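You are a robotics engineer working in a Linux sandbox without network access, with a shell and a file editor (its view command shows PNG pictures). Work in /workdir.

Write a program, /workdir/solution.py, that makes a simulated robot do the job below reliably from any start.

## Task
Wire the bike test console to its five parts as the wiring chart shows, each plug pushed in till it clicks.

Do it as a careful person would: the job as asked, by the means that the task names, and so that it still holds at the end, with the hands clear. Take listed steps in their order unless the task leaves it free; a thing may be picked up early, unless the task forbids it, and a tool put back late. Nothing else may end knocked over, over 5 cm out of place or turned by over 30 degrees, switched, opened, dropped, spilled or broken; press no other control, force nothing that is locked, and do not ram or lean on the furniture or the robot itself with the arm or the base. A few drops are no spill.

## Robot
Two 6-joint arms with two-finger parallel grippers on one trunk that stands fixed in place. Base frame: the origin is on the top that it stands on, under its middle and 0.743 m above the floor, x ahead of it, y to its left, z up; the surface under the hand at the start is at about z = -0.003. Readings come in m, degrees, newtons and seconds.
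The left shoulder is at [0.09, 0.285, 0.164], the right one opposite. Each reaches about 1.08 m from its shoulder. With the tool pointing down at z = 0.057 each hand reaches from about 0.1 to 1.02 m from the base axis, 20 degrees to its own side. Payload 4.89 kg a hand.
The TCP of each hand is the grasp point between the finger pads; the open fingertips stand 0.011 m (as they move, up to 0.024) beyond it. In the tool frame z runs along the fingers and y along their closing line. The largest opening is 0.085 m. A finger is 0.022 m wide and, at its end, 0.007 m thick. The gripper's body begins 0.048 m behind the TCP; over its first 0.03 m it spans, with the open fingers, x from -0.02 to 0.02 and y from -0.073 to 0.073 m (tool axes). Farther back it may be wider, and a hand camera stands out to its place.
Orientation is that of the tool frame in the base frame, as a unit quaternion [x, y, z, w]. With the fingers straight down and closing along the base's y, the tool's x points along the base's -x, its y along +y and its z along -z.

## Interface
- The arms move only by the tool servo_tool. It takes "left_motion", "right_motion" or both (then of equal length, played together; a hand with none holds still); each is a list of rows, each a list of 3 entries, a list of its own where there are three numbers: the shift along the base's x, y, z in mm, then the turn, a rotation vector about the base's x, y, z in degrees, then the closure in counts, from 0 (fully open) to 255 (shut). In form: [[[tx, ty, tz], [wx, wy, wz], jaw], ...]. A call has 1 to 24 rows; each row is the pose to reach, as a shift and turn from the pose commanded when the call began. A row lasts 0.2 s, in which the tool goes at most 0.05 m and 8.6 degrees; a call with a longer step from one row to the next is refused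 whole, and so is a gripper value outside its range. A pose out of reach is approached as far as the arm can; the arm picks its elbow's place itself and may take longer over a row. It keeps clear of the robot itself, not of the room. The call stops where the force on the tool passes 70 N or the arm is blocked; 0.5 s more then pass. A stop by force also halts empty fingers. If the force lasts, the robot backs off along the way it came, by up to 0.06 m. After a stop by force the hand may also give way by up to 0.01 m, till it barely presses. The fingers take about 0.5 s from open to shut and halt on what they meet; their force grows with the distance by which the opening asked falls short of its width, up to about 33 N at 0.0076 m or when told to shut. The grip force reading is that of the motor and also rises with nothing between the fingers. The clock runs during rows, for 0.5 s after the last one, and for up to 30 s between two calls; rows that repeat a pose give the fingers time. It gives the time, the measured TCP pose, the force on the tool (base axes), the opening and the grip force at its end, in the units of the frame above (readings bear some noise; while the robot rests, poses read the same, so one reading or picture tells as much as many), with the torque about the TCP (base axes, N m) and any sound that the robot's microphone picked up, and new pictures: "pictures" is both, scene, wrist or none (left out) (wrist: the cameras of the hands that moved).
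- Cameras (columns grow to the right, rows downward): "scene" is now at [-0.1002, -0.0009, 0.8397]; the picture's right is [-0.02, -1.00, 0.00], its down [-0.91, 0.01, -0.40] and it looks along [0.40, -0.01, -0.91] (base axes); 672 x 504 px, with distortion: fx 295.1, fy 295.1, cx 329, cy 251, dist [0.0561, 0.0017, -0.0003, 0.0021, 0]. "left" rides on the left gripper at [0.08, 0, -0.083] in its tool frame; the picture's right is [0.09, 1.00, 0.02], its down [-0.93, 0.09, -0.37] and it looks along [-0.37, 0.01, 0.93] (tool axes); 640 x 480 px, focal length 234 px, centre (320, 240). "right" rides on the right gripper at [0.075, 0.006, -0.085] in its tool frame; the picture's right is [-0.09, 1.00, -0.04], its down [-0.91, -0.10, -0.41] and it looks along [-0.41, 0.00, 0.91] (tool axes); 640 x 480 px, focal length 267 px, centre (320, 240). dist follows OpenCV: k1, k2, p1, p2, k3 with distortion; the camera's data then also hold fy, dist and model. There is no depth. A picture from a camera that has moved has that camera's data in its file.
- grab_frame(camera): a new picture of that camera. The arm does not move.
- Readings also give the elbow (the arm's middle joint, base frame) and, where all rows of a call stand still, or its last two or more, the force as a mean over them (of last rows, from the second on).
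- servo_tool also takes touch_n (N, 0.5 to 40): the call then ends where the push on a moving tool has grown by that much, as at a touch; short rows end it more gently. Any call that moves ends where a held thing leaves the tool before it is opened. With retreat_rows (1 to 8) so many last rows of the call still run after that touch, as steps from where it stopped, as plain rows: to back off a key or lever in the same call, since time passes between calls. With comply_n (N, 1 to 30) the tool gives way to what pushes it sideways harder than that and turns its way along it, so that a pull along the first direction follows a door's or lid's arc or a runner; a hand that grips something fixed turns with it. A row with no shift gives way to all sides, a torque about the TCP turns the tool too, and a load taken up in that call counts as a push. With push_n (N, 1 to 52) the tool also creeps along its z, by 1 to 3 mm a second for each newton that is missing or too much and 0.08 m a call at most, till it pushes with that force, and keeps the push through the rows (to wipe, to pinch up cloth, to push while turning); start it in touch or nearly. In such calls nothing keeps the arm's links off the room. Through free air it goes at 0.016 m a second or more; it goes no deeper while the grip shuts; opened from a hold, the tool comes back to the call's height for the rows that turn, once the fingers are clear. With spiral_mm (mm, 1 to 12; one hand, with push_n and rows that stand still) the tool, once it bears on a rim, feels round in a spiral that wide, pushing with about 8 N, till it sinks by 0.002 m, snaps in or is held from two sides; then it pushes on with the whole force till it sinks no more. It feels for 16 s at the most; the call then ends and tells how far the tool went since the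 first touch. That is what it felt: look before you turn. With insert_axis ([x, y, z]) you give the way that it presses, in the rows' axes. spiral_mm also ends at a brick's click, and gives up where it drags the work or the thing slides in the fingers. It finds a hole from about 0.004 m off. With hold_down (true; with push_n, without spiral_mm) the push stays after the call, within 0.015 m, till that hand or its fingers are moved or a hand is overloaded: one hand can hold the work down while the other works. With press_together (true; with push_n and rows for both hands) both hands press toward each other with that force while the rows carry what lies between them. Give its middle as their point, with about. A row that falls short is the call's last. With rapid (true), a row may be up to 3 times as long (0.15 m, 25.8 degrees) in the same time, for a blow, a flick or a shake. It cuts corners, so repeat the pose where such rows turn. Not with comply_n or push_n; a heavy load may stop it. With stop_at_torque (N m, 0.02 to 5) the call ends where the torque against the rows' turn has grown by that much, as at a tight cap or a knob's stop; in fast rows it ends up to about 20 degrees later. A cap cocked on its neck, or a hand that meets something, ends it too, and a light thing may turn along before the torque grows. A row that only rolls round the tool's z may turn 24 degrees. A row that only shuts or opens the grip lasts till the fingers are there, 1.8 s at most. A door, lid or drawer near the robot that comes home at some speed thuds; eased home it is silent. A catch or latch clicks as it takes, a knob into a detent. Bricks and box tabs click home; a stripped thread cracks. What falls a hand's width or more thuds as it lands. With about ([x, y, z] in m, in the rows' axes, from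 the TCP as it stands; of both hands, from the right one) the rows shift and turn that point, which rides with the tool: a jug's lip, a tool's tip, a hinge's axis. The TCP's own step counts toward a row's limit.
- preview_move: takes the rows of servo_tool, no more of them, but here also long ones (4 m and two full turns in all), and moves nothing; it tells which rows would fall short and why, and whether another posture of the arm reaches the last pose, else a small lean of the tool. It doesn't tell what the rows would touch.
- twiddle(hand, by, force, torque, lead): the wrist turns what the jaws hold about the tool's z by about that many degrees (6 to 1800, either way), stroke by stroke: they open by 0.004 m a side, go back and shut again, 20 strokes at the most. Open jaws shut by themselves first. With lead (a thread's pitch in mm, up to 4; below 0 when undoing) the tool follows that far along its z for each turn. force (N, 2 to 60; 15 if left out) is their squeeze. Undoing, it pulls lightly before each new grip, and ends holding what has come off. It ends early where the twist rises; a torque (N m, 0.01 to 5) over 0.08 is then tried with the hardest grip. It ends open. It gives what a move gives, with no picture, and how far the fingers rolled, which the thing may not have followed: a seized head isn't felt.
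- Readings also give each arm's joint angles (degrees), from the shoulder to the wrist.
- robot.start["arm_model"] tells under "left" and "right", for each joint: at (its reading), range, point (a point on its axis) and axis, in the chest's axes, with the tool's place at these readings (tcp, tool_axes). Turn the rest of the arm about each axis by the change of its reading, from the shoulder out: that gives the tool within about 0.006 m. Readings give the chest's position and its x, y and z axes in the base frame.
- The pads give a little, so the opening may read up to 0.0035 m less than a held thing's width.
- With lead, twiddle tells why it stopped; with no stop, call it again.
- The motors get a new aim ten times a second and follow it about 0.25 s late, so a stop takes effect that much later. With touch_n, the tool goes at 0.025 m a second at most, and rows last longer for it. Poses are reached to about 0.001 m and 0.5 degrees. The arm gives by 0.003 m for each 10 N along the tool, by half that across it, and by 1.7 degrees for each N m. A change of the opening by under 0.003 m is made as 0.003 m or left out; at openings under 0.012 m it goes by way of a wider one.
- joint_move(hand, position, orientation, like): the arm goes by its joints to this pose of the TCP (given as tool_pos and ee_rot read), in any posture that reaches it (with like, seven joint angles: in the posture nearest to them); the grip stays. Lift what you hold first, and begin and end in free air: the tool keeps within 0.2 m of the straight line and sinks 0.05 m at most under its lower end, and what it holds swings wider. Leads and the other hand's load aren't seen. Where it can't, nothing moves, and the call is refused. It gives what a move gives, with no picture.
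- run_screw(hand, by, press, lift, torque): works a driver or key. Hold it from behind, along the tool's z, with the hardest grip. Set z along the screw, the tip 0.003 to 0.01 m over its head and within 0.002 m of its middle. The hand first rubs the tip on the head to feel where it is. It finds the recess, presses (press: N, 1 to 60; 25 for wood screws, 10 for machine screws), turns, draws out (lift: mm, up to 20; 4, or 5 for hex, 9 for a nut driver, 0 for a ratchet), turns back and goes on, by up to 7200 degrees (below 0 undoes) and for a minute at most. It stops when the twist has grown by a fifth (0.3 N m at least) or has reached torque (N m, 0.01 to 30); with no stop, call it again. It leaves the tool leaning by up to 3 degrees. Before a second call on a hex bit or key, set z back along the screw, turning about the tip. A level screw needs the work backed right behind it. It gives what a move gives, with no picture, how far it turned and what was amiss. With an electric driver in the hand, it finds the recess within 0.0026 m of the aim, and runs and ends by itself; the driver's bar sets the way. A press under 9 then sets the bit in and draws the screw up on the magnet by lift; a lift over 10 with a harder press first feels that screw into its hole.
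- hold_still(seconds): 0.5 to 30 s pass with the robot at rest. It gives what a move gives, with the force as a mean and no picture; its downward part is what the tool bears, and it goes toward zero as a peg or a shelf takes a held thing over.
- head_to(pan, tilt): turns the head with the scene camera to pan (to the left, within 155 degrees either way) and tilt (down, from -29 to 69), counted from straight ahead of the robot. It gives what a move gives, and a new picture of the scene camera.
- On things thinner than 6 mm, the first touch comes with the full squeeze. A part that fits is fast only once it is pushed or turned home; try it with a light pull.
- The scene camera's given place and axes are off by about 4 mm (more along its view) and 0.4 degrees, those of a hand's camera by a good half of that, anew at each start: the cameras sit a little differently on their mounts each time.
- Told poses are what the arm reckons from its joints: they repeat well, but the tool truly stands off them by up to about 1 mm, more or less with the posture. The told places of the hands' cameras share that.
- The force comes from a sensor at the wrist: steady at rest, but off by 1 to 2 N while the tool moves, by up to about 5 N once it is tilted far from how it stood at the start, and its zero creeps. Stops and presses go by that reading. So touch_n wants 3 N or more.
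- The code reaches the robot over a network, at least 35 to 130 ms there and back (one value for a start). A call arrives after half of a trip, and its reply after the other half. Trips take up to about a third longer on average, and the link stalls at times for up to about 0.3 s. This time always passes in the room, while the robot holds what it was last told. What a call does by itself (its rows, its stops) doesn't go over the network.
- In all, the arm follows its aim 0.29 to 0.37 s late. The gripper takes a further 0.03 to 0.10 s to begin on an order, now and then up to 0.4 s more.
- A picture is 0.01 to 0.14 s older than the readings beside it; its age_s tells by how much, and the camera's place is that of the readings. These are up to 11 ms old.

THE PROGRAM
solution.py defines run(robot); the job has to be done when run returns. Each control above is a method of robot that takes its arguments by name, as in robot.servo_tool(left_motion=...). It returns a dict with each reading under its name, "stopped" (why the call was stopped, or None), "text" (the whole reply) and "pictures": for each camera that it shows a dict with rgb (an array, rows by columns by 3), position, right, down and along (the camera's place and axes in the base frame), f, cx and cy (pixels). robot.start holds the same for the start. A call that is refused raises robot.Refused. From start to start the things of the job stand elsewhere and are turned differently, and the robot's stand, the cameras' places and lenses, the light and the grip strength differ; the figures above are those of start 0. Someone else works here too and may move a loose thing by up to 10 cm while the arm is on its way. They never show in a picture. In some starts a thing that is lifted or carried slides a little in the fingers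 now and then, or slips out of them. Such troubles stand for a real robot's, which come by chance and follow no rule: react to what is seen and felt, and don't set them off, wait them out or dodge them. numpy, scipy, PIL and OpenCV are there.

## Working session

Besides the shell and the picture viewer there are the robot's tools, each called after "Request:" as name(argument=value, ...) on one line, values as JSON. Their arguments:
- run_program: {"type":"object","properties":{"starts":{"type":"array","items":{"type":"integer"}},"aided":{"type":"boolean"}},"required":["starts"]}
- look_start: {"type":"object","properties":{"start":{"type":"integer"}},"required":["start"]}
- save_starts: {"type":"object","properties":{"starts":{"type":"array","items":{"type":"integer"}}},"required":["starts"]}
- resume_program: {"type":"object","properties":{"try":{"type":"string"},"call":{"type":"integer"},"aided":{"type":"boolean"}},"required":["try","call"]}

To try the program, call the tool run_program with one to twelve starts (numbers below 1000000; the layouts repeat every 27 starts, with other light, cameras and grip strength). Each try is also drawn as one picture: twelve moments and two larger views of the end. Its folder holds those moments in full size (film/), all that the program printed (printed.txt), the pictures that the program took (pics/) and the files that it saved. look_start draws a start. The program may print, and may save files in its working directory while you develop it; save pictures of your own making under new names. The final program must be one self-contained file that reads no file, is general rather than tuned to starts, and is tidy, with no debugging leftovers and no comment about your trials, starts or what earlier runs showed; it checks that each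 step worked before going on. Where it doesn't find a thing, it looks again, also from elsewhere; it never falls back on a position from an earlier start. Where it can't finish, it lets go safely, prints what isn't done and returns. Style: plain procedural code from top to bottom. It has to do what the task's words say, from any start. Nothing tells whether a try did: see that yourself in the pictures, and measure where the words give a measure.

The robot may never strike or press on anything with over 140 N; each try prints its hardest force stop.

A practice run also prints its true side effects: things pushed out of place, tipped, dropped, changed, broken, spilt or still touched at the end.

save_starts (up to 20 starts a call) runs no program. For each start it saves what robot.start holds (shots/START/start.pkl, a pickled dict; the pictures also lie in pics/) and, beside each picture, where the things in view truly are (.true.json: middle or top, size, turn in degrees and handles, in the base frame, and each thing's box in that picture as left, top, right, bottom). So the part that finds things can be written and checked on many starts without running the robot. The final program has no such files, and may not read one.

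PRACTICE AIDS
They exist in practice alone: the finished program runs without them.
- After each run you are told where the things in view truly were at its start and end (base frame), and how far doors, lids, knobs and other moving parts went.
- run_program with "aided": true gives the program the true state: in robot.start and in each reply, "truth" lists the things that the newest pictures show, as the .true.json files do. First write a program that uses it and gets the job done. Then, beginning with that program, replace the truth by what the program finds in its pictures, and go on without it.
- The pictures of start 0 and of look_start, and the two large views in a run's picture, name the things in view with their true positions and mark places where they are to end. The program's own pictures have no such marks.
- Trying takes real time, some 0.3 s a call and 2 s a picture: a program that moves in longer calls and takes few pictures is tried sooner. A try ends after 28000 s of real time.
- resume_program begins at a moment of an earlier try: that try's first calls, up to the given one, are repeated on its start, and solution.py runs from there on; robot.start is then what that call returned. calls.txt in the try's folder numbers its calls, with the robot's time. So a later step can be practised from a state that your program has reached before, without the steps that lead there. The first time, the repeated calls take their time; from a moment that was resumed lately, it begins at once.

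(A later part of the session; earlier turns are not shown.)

```bash
cd /workdir && ls runs/021_start21 runs/021_start21/pics | head -150; wc -l runs/021_start21/calls.txt; head -5 runs/021_start21/calls.txt; cat pics.py; cat parts/40_map.py
```

```text
runs/021_start21:
calls.txt
film
film.png
pics
printed.txt
solution.py

runs/021_start21/pics:
000_left.json
000_left.png
000_right.json
000_right.png
000_scene.json
000_scene.png
004_scene.json
004_scene.png
005_left.json
005_left.png
007_left.json
007_left.png
008_left.json
008_left.png
010_left.json
010_left.png
011_left.json
011_left.png
014_right.json
014_right.png
015_right.json
015_right.png
017_right.json
017_right.png
018_right.json
018_right.png
019_right.json
019_right.png
022_scene.json
022_scene.png
026_right.json
026_right.png
027_right.json
027_right.png
032_right.json
032_right.png
041_right.json
041_right.png
045_right.json
045_right.png
060_scene.json
060_scene.png
064_right.json
064_right.png
065_right.json
065_right.png
070_right.json
070_right.png
079_right.json
079_right.png
084_right.json
084_right.png
101_scene.json
101_scene.png
112_right.json
112_right.png
113_right.json
113_right.png
118_right.json
118_right.png
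126_right.json
126_right.png
133_right.json
133_right.png
149_scene.json
149_scene.png
153_right.json
153_right.png
154_right.json
154_right.png
158_right.json
158_right.png
166_right.json
166_right.png
170_right.json
170_right.png
184_scene.json
184_scene.png
186_right.json
186_right.png
187_right.json
187_right.png
188_right.json
188_right.png
190_right.json
190_right.png
203_scene.json
203_scene.png
207_right.json
207_right.png
208_right.json
208_right.png
213_right.json
213_right.png
226_scene.json
226_scene.png
230_right.json
230_right.png
231_right.json
231_right.png
235_right.json
235_right.png
243_right.json
243_right.png
250_right.json
250_right.png
263_scene.json
263_scene.png
267_right.json
267_right.png
268_right.json
268_right.png
272_right.json
272_right.png
279_right.json
279_right.png
283_right.json
283_right.png
299_scene.json
299_scene.png
303_left.json
303_left.png
304_left.json
304_left.png
308_left.json
308_left.png
313_left.json
313_left.png
316_left.json
316_left.png
338_scene.json
338_scene.png
342_left.json
342_left.png
343_left.json
343_left.png
344_left.json
344_left.png
348_left.json
348_left.png
355_left.json
490 runs/021_start21/calls.txt
1 2.5 s servo_tool
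2 5.3 s servo_tool
3 6.5 s head_to
4 12.1 s servo_tool
5 15.4 s servo_tool
import sys,pickle,cv2,numpy as np
# usage: pics.py run cols scale n|a-b ...   (call numbers as in trace.txt)
st,log=pickle.load(open(f'runs/{sys.argv[1]}/log.pkl','rb')); cols,sc=int(sys.argv[2]),float(sys.argv[3]); ims=[]
for a in sys.argv[4:]:
    a=[int(x) for x in a.split('-')]
    for n in range(a[0],min(len(log),a[-1])+1):
        for c,p in log[n-1][2]['pictures'].items():
            im=cv2.imdecode(p['rgb'],1)[...,::-1]
            im=im[150:420,155:515] if c=='scene' else im[::-1,::-1]
            im=cv2.resize(im,(int(640*sc),int(480*sc)),interpolation=cv2.INTER_CUBIC if sc>=1 or c=='scene' else cv2.INTER_AREA); cv2.putText(im,f'{n} {c}',(4,14),0,0.5,(0,255,255),1); ims.append(im)
while len(ims)%cols: ims.append(ims[0]*0)
cv2.imwrite('view/a.png',np.vstack([np.hstack(ims[i:i+cols]) for i in range(0,len(ims),cols)]))
# ---------------------------------------------------------------- finding plugs

def tint(ratio, colour):
    """How strongly colours, given relative to the table's, show a lead's colour: as such, and per brightness."""
    red, green, blue = np.moveaxis(ratio, -1, 0)
    light = (red + green + blue) / 3
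    u, v = red - green, (red + green) / 2 - blue
    if colour == "white":
        vivid = np.clip(np.hypot(u, v) / (light + 0.05) / 0.12 - 2.2, 0, 1)
        strength = (red - blue + 0.5 * np.clip(light - 1.08, 0, None)) * (1 - vivid)
        return strength, np.clip(strength / 0.4, 0, 1) * np.clip(light / 0.2 - 3.3, 0, 1)
    hue, spread, full = HUES[colour]
    off = np.abs(wrap(np.arctan2(v, u) - hue * DEG)) / DEG
    strength = np.hypot(u, v) * np.clip((spread - off) / 10, 0, 1)
    return strength, np.clip(strength / (light + 0.1) / full, 0, 1)


def table_map(job, view, centre, half, step):
    """The leads as seen from above, on a level grid round centre: rows run ahead, columns to the left."""
    ahead, left = heading(job["rail"][3])
    a, b = (np.arange(-size, size, step) for size in half)
    points = centre + a[:, None, None] * ahead + b[None, :, None] * left
    behind, aside, _ = np.moveaxis(local(job["rail"], points), -1, 0)
    x, y = points[..., 0], np.abs(points[..., 1])
    robot = (x < 0.1) | ((x < 0.14) & ((y < 0.06) | (y > 0.2))) | ((x < 0.185) & (y > 0.27))
    pixels = project(view, points)
    seen = in_view(view, pixels) & ~robot & (behind < -0.012) & (np.abs(aside) < 0.58)
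    if "table" in view:
        seen &= pixels[..., 1] < 360
    rgb = sample(view["rgb"], pixels)
    usual = np.median(rgb[seen], 0) if seen.any() else np.full(3, 128.0)
    ratio = (rgb + 4) / (usual + 4)
    plain = seen & (np.ptp(ratio, axis=2) < 0.25 * ratio.mean(2)) & (ratio.mean(2) > 0.55)
    coarse = max(1, round(3 * MM / step))
    backdrop = cv2.medianBlur(np.where(plain[..., None], rgb, usual)[::coarse, ::coarse].astype(np.uint8), 21)
    ratio = (rgb + 4) / (cv2.resize(cv2.blur(backdrop.astype(np.float32), (5, 5)), rgb.shape[1::-1]) + 4.5)
    cover = {colour: (tint(ratio, colour)[1] * seen).astype(np.float32) for colour in KINDS}
    cover["white"] *= 1 - cv2.dilate(np.maximum(cover["red"], cover["yellow"]), np.ones((3, 3)))
    rise = (job["rail"][2] + SOCKET_HEIGHT - centre[2]) / (view["position"][2] - centre[2])
    behind, aside, _ = np.moveaxis(local(job["rail"], points + rise * (view["position"] - points)), -1, 0)
    for socket in job["seated"]:
        cover[job["colours"][socket]][(behind > -0.048) & (np.abs(aside - job["places"][socket]) < 0.018)] = 0
    return {"corner": points[0, 0], "axes": np.array([left, ahead]).T / step, "step": step, "points": points,
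            "seen": seen, "cover": cover, "view": view}


def on_map(ground, layer, points):
    """A map layer's values under points of any shape."""
    cells = (np.asarray(points) - ground["corner"]) @ ground["axes"]
    return ndimage.map_coordinates(layer, [cells[..., 1], cells[..., 0]], order=1, mode="nearest")


def plug_spots(ground, colour, scale):
    """The places on a map that look like a plug of a colour, best first, as (score, pose)."""
    cover, step = ground["cover"][colour], ground["step"]
    stride = max(1, round(2 * MM / step))
    thick = cv2.GaussianBlur(cover, (0, 0), 4 * MM / step)[::stride, ::stride].ravel()
    order = np.argsort(-thick)[:900]
    centres = ground["points"][::stride, ::stride].reshape(-1, 3)[order[thick[order] > 0.5]]
    half = SHAPES[KINDS[colour]]["width"] / 2 / MM
    patches = [(1.0, np.linspace(-11, 11, 6), [2.5 - half, 0, half - 2.5]), (0.3, [-19, -23, -27], [0]),
               (-0.5, np.linspace(-12, 12, 5), [-half - 5, half + 5]), (-0.4, [20, 24, 28], [-4, 0, 4]),
               (-0.3, [-21, -26], [-8, 8])]
    probes = np.array([[x, y, 0, weight / len(xs) / len(ys)] for weight, xs, ys in patches for x in xs for y in ys])
    yaws = np.arange(-180, 180, 7.5) * DEG
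    turned = np.array([probes[:, :3] @ attitude(yaw).T for yaw in yaws]) * MM * scale
    scores = on_map(ground, cover, centres[:, None, None] + turned) @ probes[:, 3] / 1.3
    spots = []
    while scores.size and scores.max() > 0.38 and len(spots) < 5:
        i, j = np.unravel_index(scores.argmax(), scores.shape)
        spots.append((scores[i, j], np.r_[centres[i], yaws[j], 0, 0]))
        apart = np.abs(local(spots[-1][1], centres))
        scores[(apart[:, 0] < 28 * MM) & (apart[:, 1] < 10 * MM)] = 0
    return spots
```

```bash
cd /workdir && cat > fp.py <<'EOF'
import sys,glob,cv2,numpy as np,os
# usage: fp.py run cols scale a-b ...  (pictures from pics/)
cols,sc=int(sys.argv[2]),float(sys.argv[3]); ims=[]
for a in sys.argv[4:]:
    a=[int(x) for x in a.split('-')]
    for f in sorted(glob.glob(f'runs/{sys.argv[1]}/pics/*.png')):
        n,c=os.path.basename(f)[:-4].split('_')
        if a[0]<=int(n)<=a[-1]:
            im=cv2.imread(f)
            im=im[150:420,155:515] if c=='scene' else im[::-1,::-1]
            im=cv2.resize(im,(int(640*sc),int(480*sc)),interpolation=cv2.INTER_CUBIC if sc>=1 or c=='scene' else cv2.INTER_AREA); cv2.putText(im,f'{n} {c}',(4,14),0,0.5,(0,255,255),1); ims.append(im)
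while len(ims)%cols: ims.append(ims[0]*0)
cv2.imwrite('view/a.png',np.vstack([np.hstack(ims[i:i+cols]) for i in range(0,len(ims),cols)]))
EOF
ls runs/021_start21/pics/*.png | tail -30 | xargs -n1 basename | tr '\n' ' '; python3 fp.py 021_start21 5 0.55 299-500
```

```text
384_right.png 385_right.png 391_right.png 402_scene.png 404_right.png 405_right.png 411_right.png 423_scene.png 428_right.png 429_right.png 434_right.png 441_right.png 452_right.png 466_scene.png 470_right.png 471_right.png 475_right.png 482_right.png 485_right.png 500_left.png 502_left.png 503_left.png 504_left.png 505_left.png 511_left.png 530_right.png 532_left.png 534_left.png 535_left.png 538_right.png 
```

View /workdir/view/a.png

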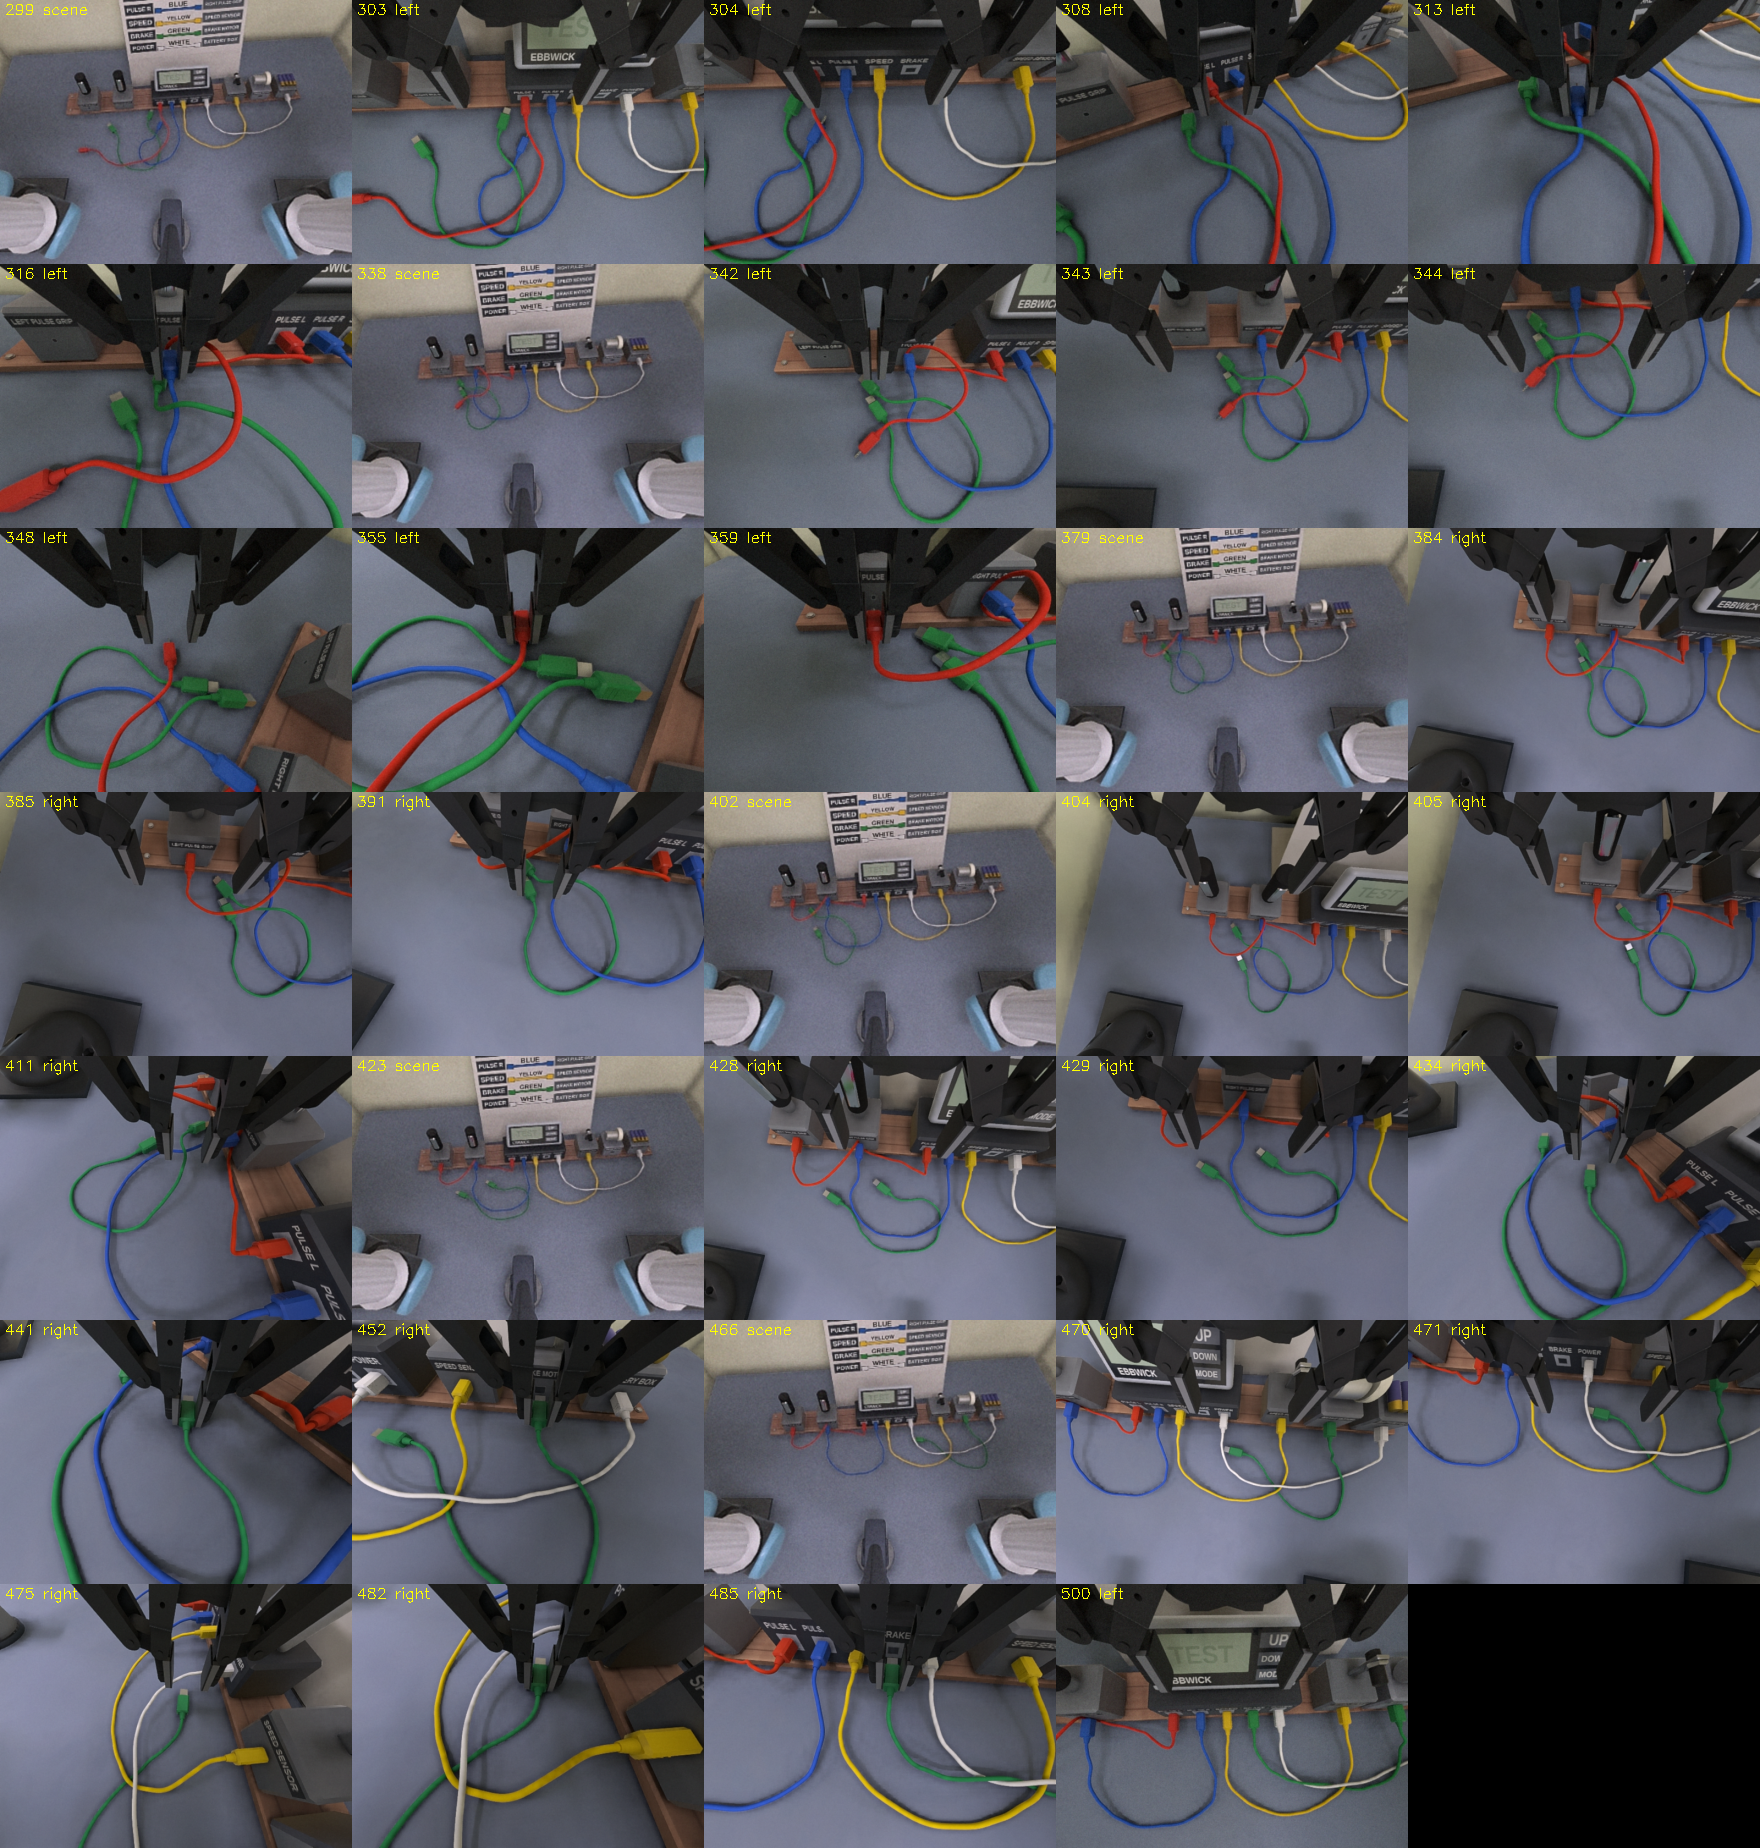

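```bash
cd /workdir && python3 - <<'EOF'
import cv2,numpy as np
ims=[]
for n,(x0,y0) in (('316_left',(220,80)),('342_left',(260,90)),('359_left',(440,50))):
    im=cv2.imread(f'runs/021_start21/pics/{n}.png')[::-1,::-1]
    ims.append(cv2.resize(im[y0:y0+180,x0:x0+200],None,fx=3,fy=3,interpolation=cv2.INTER_CUBIC))
cv2.imwrite('view/b.png',np.hstack(ims))
EOF
python3 fp.py 021_start21 3 0.9 502-540; tail -60 runs/021_start21/calls.txt | tr '\n' ';'
```

```text
431 795.5 s servo_tool;432 797.1 s servo_tool;433 798.7 s servo_tool;434 800.3 s servo_tool;435 801.5 s servo_tool;436 801.6 s grab_frame;437 801.8 s preview_move;438 807.3 s servo_tool;439 810.5 s servo_tool;440 811.8 s servo_tool;441 813.2 s servo_tool;442 814.1 s servo_tool;443 815.1 s servo_tool;444 816.1 s servo_tool;445 817.1 s servo_tool;446 818.2 s servo_tool;447 819.2 s servo_tool;448 820.2 s servo_tool;449 821.3 s servo_tool;450 822.9 s servo_tool;451 830.0 s servo_tool;452 833.2 s servo_tool;453 837.8 s servo_tool;454 841.6 s servo_tool;455 845.0 s servo_tool;456 847.0 s servo_tool;457 848.9 s servo_tool;458 851.7 s servo_tool;459 854.0 s servo_tool;460 856.7 s servo_tool;461 858.3 s servo_tool;462 859.9 s servo_tool;463 861.1 s servo_tool;464 861.2 s grab_frame;465 862.3 s servo_tool;466 863.2 s servo_tool;467 864.4 s servo_tool;468 865.5 s servo_tool;469 866.5 s servo_tool;470 867.5 s servo_tool;471 868.5 s servo_tool;472 869.5 s servo_tool;473 870.5 s servo_tool;474 871.4 s servo_tool;475 872.4 s servo_tool;476 873.9 s servo_tool;477 875.5 s servo_tool;478 876.8 s servo_tool;479 878.0 s servo_tool;480 885.2 s servo_tool;481 888.4 s servo_tool;482 892.5 s servo_tool;483 896.1 s servo_tool;484 900.3 s servo_tool;485 904.1 s servo_tool;486 907.5 s servo_tool;487 909.5 s servo_tool;488 912.9 s servo_tool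;489 916.7 s servo_tool;490 920.2 s servo_tool;
```

View /workdir/view/b.png

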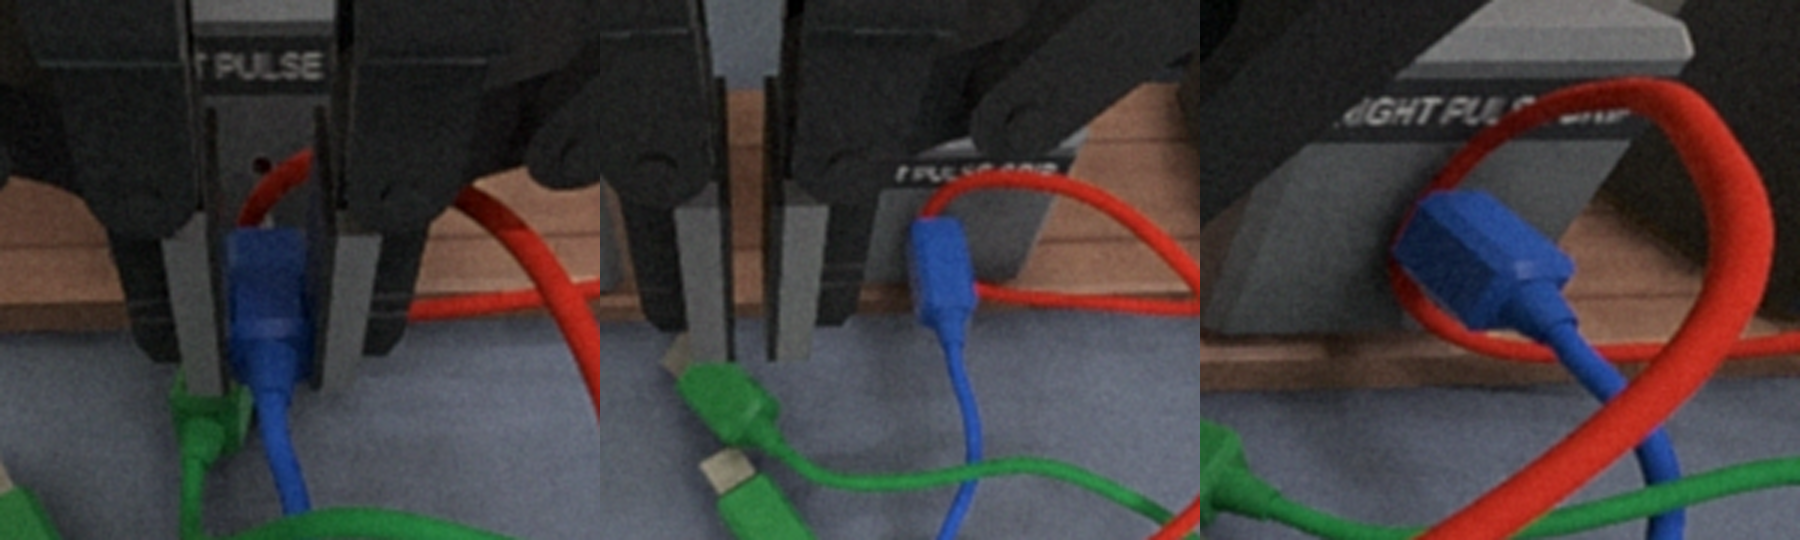

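View /workdir/view/a.png

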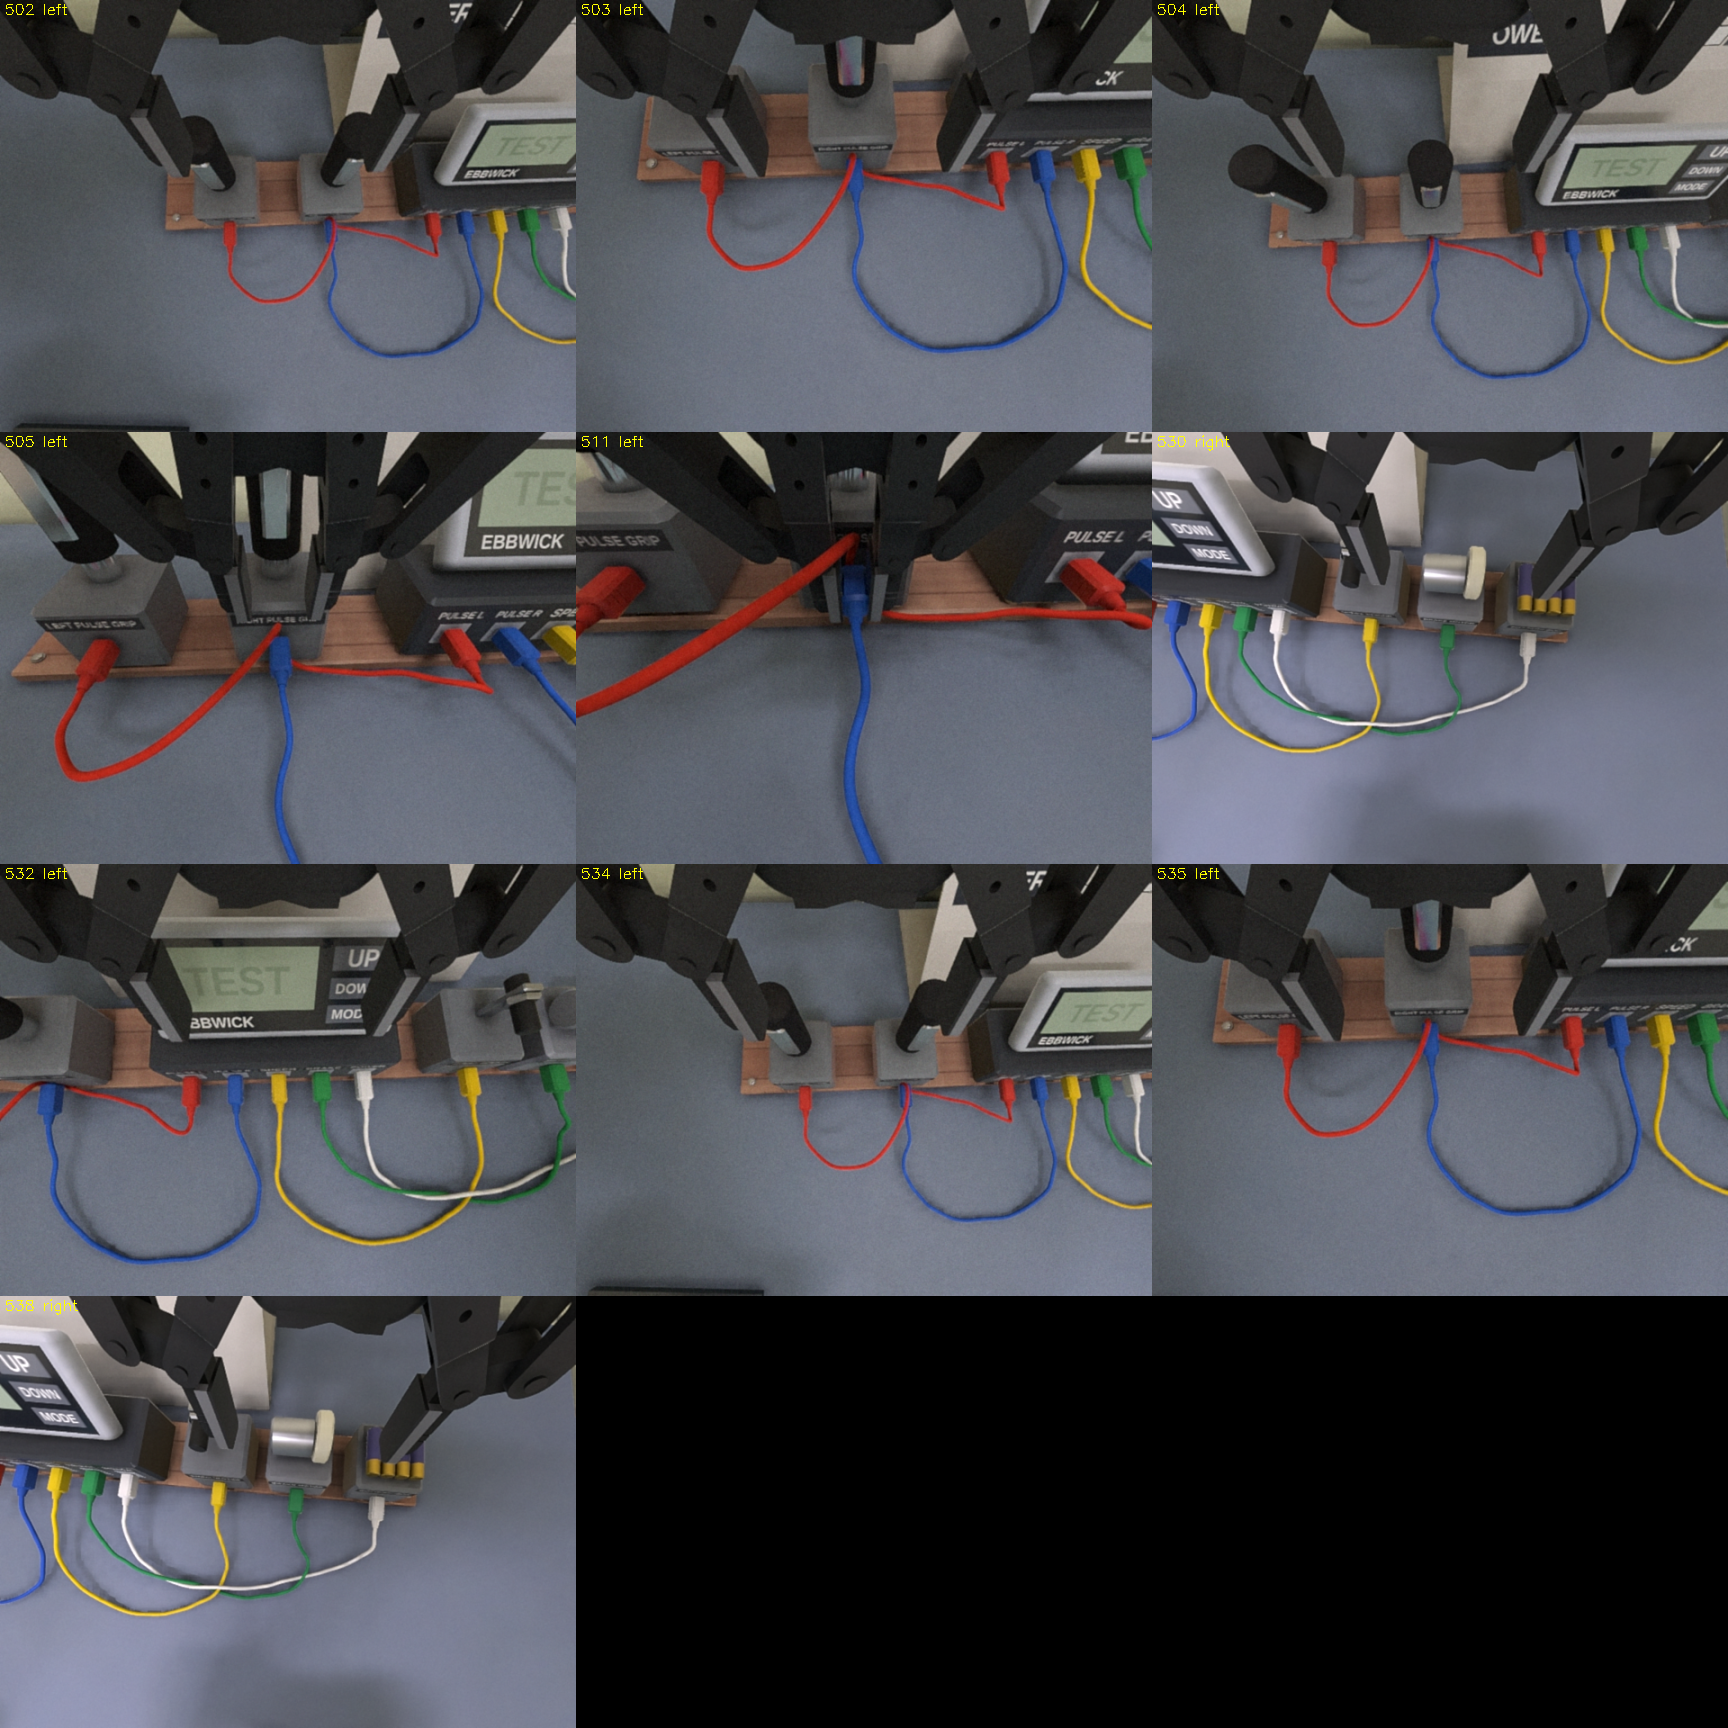

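```bash
cd /workdir && cat replay.py; cat build.sh; cat harness*.py 2>/dev/null | head -80; ls runs | cut -c1-3 | uniq -c | tr '\n' ' '; ls; nproc
```

```text
import pickle,sys,os
def replay(run_name,upto,hooks={},source=None):
    """Re-runs a logged try offline; hooks: name -> f(G,result,*args)."""
    G={}; exec(open(source or f'runs/{run_name}/solution.py').read(),G); G['_J']['echo']=False
    st,log=pickle.load(open(f'runs/{run_name}/log.pkl','rb')); cv2=G['cv2']
    class End(BaseException): pass
    class R:
        start=dict(st,pictures={}); Refused=type('Refused',(Exception,),{}); n=0
        def __getattr__(s,name):
            def call(**kw):
                if R.n>=min(upto,len(log)): raise End
                n,k,q=log[R.n]; R.n+=1
                if n!=name: print('diverged at',R.n,n,name); raise End
                G['_LOG'].append(log[R.n-1])
                if q.get('truth') and q['pictures']: G['_J']['truth']=q['truth']
                return dict(q,pictures={c:dict(p,rgb=cv2.imdecode(p['rgb'],1)) for c,p in q['pictures'].items()})
            return call
    for name,f in hooks.items():
        def mk(orig,f):
            def g(*a,**k): r=orig(*a,**k); f(G,r,*a); return r
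            return g
        G[name]=mk(G[name],f)
    try: G['_run'](R())
    except End: pass
    return G
#!/bin/sh
cd /workdir; cat parts/[0-9]*.py > main.py
if [ "$1" = final ]; then cp main.py solution.py; else cat main.py tail.py > solution.py; fi
python3 -c "import ast;ast.parse(open('solution.py').read())" && wc -l main.py
      1 002       1 003       1 004       1 005       1 006       6 007       1 008       1 009       1 010       2 011       2 012       2 013       6 014      10 015       1 016      10 017      10 018       1 019       1 020      10 021 base0.py
brief.sh
build.sh
calls.py
collect.py
crop.py
depth.py
dev.py
e40.py
e41.py
e42.py
e43.py
e44.py
e45.py
ed.py
ends.py
exp.py
fk.py
fp.py
heldstat.py
main.py
mont.py
odd.sh
parts
pics
pics.py
replay.py
runs
scenes.py
scenesb.py
scenesw.py
shots
solution.py
src
start0
sum.sh
t1.py
t10.py
t11.py
t12.py
t13.py
t14.py
t15.py
t16.py
t17.py
t18.py
t19.py
t2.py
t20.py
t21.py
t22.py
t23.py
t24.py
t25.py
t26.py
t27.py
t28.py
t29.py
t3.py
t30.py
t31.py
t32.py
t33.py
t34.py
t35.py
t4.py
t5.py
t6.py
t7.py
t8.py
t9.py
tail.py
tr.sh
view
2
```

```bash
cd /workdir && cat parts/30_rig.py; cat t34.py; cat sum.sh; cat depth.py; head -c 900 view/ends21.txt
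```

```text
# ---------------------------------------------------------------- the rig and the chart

def on_rail(job, behind, left, height, yaw=0.0, lean=0.0):
    """A pose told from the table under the console's middle port."""
    return np.r_[placed(job["rail"], [behind, left, height]), job["rail"][3] + yaw, lean, 0]


def rail_in(view):
    """The rail's rough pose in a view of the head camera, by its wood between the grey boxes, and how well it fits."""
    step = 4 * MM
    far, across = np.meshgrid(np.arange(0.25, 0.7, step), np.arange(-0.75, 0.75, step), indexing="ij")
    a, b = np.meshgrid(np.arange(-12, 13) * step, np.arange(-125, 126) * step, indexing="ij")
    from_part = np.abs(b[..., None] - 1.015 * SOCKET_PLACES[5:]).min(-1)
    patches = [(a > -0.01) & (a < 0.002) & (np.abs(b) < 0.42),
               (a > 0) & (((b > 0.115) & (b < 0.17)) | ((b > 0.265) & (b < 0.295)) | ((b < -0.115) & (b > -0.155))),
               (a < -0.014) & (a > -0.03) & (np.abs(b) < 0.42), (a > -0.01) & (np.abs(b) > 0.45),
               (a > 0.01) & ((np.abs(b) < 0.1) | (from_part < 0.028))]
    fits = []
    for yaw in np.arange(-28, 28.1, 0.5) * DEG:
        ahead, left = heading(yaw)
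        points = far[..., None] * ahead + across[..., None] * left
        level = np.log(sample(view["rgb"], project(view, points)) + 8)
        edge, gaps, front, ends, boxes = (cv2.filter2D(level[..., 0] - level[..., 2], -1, patch / patch.sum())
                                          for patch in patches)
        score = edge - np.maximum(front, boxes) + gaps - np.maximum(boxes, ends)
        fits.append((np.r_[points.reshape(-1, 3)[score.argmax()] - 7 * MM * ahead, yaw, 0, 0], score.max()))
    return max(fits, key=lambda fit: fit[1])


def chart_in(job, view):
    """The leads' colours in the order of the chart's rows, or None if the chart can't be made out."""
    height, left = np.meshgrid(np.arange(0.5, 0.16, -2 * MM), np.arange(-0.16, 0.16, 2 * MM), indexing="ij")
    rgb = sample(view["rgb"], project(view, placed(job["rail"], np.stack([0.085 + 0.4 * height, left, height], -1))))
    ratio = (rgb + 4) / (np.percentile(rgb, 75, (0, 1)) + 4)
    rows = {}
    for colour in HUES:
        bars = ndimage.median_filter(tint(ratio, colour)[1], (1, 35)).max(1)
        if bars.max() < 0.3:
            return None
        rows[colour] = ndimage.gaussian_filter1d(bars, 1.5).argmax()
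    order = sorted(rows, key=rows.get) + ["white"]
    return order if [KINDS[colour] for colour in order] == SOCKET_KINDS[:5] else None


def wall_in(job, view, side):
    """How far from the console the table ends at a side wall."""
    behind, aside = np.meshgrid(np.arange(0.0, 0.2, 0.01), np.arange(0.52, 0.9, 5 * MM), indexing="ij")
    points = placed(job["rail"], np.stack([behind, side * aside, 0 * aside], -1))
    level = np.log(sample(view["rgb"], project(view, points)) + 8)
    warmth = np.median(level[..., 0] - level[..., 2], 0)
    return aside[0, np.argmax(warmth > (warmth[:10].mean() + warmth[-10:].mean()) / 2)]


def find_rig(job):
    """Finds the rail and the walls and reads the chart, turning the head till they are seen."""
    for pan, tilt in ((0, 58), (12, 50), (-12, 50), (0, 66)):
        view = make_view(job["robot"].head_to(pan=pan, tilt=tilt)["pictures"]["scene"])
        job["rail"], score = rail_in(view)
        order = chart_in(job, view) if score > 0.25 else None
        if order:
            job["colours"], job["walls"] = order * 2, [wall_in(job, view, side) for side in (1, -1)]
            return True
    return False


def ports_in(job, views):
    """The rough place of the console's middle port, by the row of five light plates."""
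    height, left = np.meshgrid(np.arange(-0.005, 0.08, MM), np.arange(-0.135, 0.135, MM), indexing="ij")
    z, y = np.meshgrid(np.arange(-18, 14), np.arange(-102, 103), indexing="ij")
    plates = ((np.abs(z) < 10) & (np.abs((y + 20.5) % 41 - 20.5) < 12)).astype(np.float32)
    fits = []
    for behind in np.arange(-0.024, 0.025, 2 * MM):
        points = placed(job["rail"], np.stack([np.full_like(left, behind), left, height], -1))
        image = np.mean([np.log(sample(view["rgb"], project(view, points)).mean(2) + 5) for view in views], 0)
        _, score, _, (column, row) = cv2.minMaxLoc(cv2.matchTemplate(image, plates, cv2.TM_CCOEFF_NORMED))
        fits.append((score, points[row + 18, column + 102]))
    return max(fits, key=lambda fit: fit[0])[1]


def hole_in(view, near, yaw, kind, reach):
    """Where a view shows a socket's hole on the upright face through near, or None."""
    offsets = np.arange(-reach - 11 * MM, reach + 11 * MM, MM / 4)
    points = near + offsets[:, None, None] * UP + offsets[None, :, None] * heading(yaw)[1]
    if not in_view(view, project(view, near), 15):
        return None
    image = sample(view["rgb"], project(view, points)).mean(2)
    z, y = np.meshgrid(*[np.arange(-40, 41) / 4] * 2, indexing="ij")
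    rim = {"jack": np.hypot(y, z) - 2.1, "barrel": np.hypot(y, z) - 3.1,
           "block": np.maximum(np.abs(y) - 6.3, np.abs(z) - 4.4)}[kind].astype(np.float32)
    inner, outer = (cv2.matchTemplate(image, (ring / ring.sum()).astype(np.float32), cv2.TM_CCORR)
                    for ring in ((rim < 0) & (rim > -2), (rim > 0.2) & (rim < 2.2)))
    match = cv2.matchTemplate(image, np.tanh(rim / 0.8), cv2.TM_CCOEFF_NORMED, mask=(rim < 3).astype(np.float32))
    _, score, _, (column, row) = cv2.minMaxLoc(np.nan_to_num(match, posinf=0, neginf=0) * (inner < 0.9 * outer))
    return points[row + 40, column + 40] if score > 0.75 else None


def socket_row(model):
    """The ten sockets for a model: the middle port's place, the rail's yaw and each socket's own offset."""
    return placed(model[:4], model[4:].reshape(10, 3) + SOCKET_PLACES[:, None] * [0, 1, 0])


def fit_sockets(job, hand):
    """Fits the row of sockets to the holes in a hand's views of them. Tells whether the console was made out."""
    views = job["surveys"][hand]
    model = np.r_[ports_in(job, views[:3]), job["rail"][3], np.zeros(30)]
    for count, reach in ((5, 4 * MM), (10, 10 * MM), (10, 2 * MM)):
        near = socket_row(model)
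        holes = [(view, i, hole_in(view, near[i], model[3], SOCKET_KINDS[i], reach))
                 for view in views for i in range(count)]
        holes = [(view, i, project(view, hole)) for view, i, hole in holes if hole is not None]
        if len(holes) < 8:
            return False

        def misfit(guess):
            sockets = socket_row(guess)
            off = [(project(view, sockets[i]) - pixel) / 0.4 for view, i, pixel in holes]
            return np.r_[np.concatenate(off), guess[4:] / np.tile([0.3 * MM, 3 * MM, 0.3 * MM], 10)]

        model = least_squares(misfit, model, loss="soft_l1", x_scale=MM).x
    sockets = job["sockets"][hand] = socket_row(model)
    job["sighted"][hand] = {i for view, i, _ in holes if distance(view["position"], sockets[i]) < 0.24}
    job["scale"] = distance(sockets[0], sockets[4]) / (4 * PORT_PITCH)
    job["table"][hand] = model[2] - SOCKET_HEIGHT * job["scale"]
    job["rail"] = np.r_[model[:2], job["table"][hand], model[3], 0, 0]
    for i in job["sighted"][hand]:
        job["places"][i] = local(job["rail"], sockets[i])[1]
    return True


def survey(job, hand, stations):
    """Looks at the sockets from stations (left, yaw, lean) along the rail and measures them anew."""
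    job["gap"][hand] = 5 * MM
    for left, yaw, lean in stations:
        fly(job, hand, on_rail(job, -0.045 if lean else -0.07, left, 0.125, yaw * DEG, lean * DEG), look=True)
        job["surveys"][hand].append(hand_view(job, hand))
    return fit_sockets(job, hand)


def prepare(job, hand):
    """Lets a hand measure the sockets for itself, as the two arms reckon a little differently."""
    side = SIDE[hand]
    for spread in (0.12, 0.08):
        job["mount"][hand], job["surveys"][hand] = np.zeros(6), []
        stations = [(-spread * side, 0, 15), (0, 0, 15), (spread * side, 0, 15), (0.24 * side, 20 * side, 0)]
        if calibrate(job, hand) and survey(job, hand, stations):
            break
    park(job, hand)


def sight_socket(job, hand, socket):
    """Makes sure that a hand has seen a socket from near by."""
    inward = -np.sign(SOCKET_PLACES[socket]) or 1
    for aside, yaw in ((0.07, 0), (0.11, -15), (0.03, 15)):
        if socket not in job["sighted"][hand]:
            survey(job, hand, [(SOCKET_PLACES[socket] + aside * inward, yaw * inward, 0)])
    return socket in job["sighted"][hand]


import pickle,glob,re,sys,numpy as np
for d in sorted(glob.glob(f'runs/{sys.argv[1]}*')):
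    try: st,log=pickle.load(open(d+'/log.pkl','rb'))
    except Exception: continue
    prev=None
    for i,(n,k,q) in enumerate(log):
        if n=='servo_tool':
            m=re.search(r'out of reach[^\n]*',q['text'])
            h='left' if 'left_motion' in k else 'right'; o='left' if h=='right' else 'right'
            if m: print(d[5:],i+1,h[0],np.round(prev[h+'_tool_pos'],2),np.round(np.array(prev[h+'_tool_pos'])+np.array(k[h+'_motion'][-1][0])/1000,2),'other z',round(q[o+'_tool_pos'][2],2),m.group(0)[48:130])
            prev=q
#!/bin/bash
# one line per try
for d in runs/$1*; do t=$d/trace.txt; echo "${d#runs/} steps $(grep -c NEXT $t) shiftF $(grep -c 'SHIFT False' $t) plugF $(grep -c 'PLUG False' $t) redo $(grep -c REDO $t) missed $(grep -c 'push missed' $t) stuck $(grep -c 'push stuck' $t) pickF $(grep -c 'pick_up failed' $t) slip $(grep -c SLIP $t) limit $(grep -c 'its limit' $t) blocked $(grep -c blocked $t) sounds $(grep -o "heard: [a-z ,]*" $t | sort | uniq -c | tr -s ' \n' ' ')"; done
import numpy as np,sys
# per try: x y (mm) of R R B B Y Y G G W W at the end; prints how far each stands out from the jacks' line
for line in open(sys.argv[1]):
    v=line.split(); P=np.array(v[1:],float).reshape(10,2)
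    off=np.array([0]*6+[.5]*2+[2.25]*2)   # shorter noses move the middle back
    a=np.polyfit(P[:,1],P[:,0]+off,1); out=(np.polyval(a,P[:,1])-P[:,0]-off)/np.hypot(1,a[0])
    print(v[0],np.round(out,1))
14 495 317 470 70 483 198 465 29 461 -11 441 -200 456 -52 431 -290 450 -93 419 -384
15 430 388 452 141 441 268 456 100 459 59 476 -130 462 18 483 -220 464 -23 490 -315
16 423 237 469 -7 445 119 477 -47 484 -87 519 -274 491 -127 535 -362 497 -166 551 -455
17 343 293 397 49 369 176 406 10 414 -29 455 -215 423 -69 474 -302 430 -108 492 -395
18 479 310 457 62 468 191 453 22 449 -19 431 -208 445 -59 423 -297 440 -99 412 -391
19 498 336 468 91 483 217 463 50 458 9 435 -180 453 -33 424 -269 446 -73 411 -362
20 510 285 456 45 484 168 447 4 438 -37 395 -222 428 -78 375 -309 417 -119 353 -402
21 390 288 412 41 399 168 416 0 419 -41 435 -230 422 -82 443 -320 424 -123 449 -415
22 507 328 457 86 483 211 449 46 440 5 402 -181 432 -36 383 -269 362 -361 422 -76
23 439 366 423 118 431 246 420 77 417 37 405 -153 414 -4 398 -243 410 -44 390 -337
```

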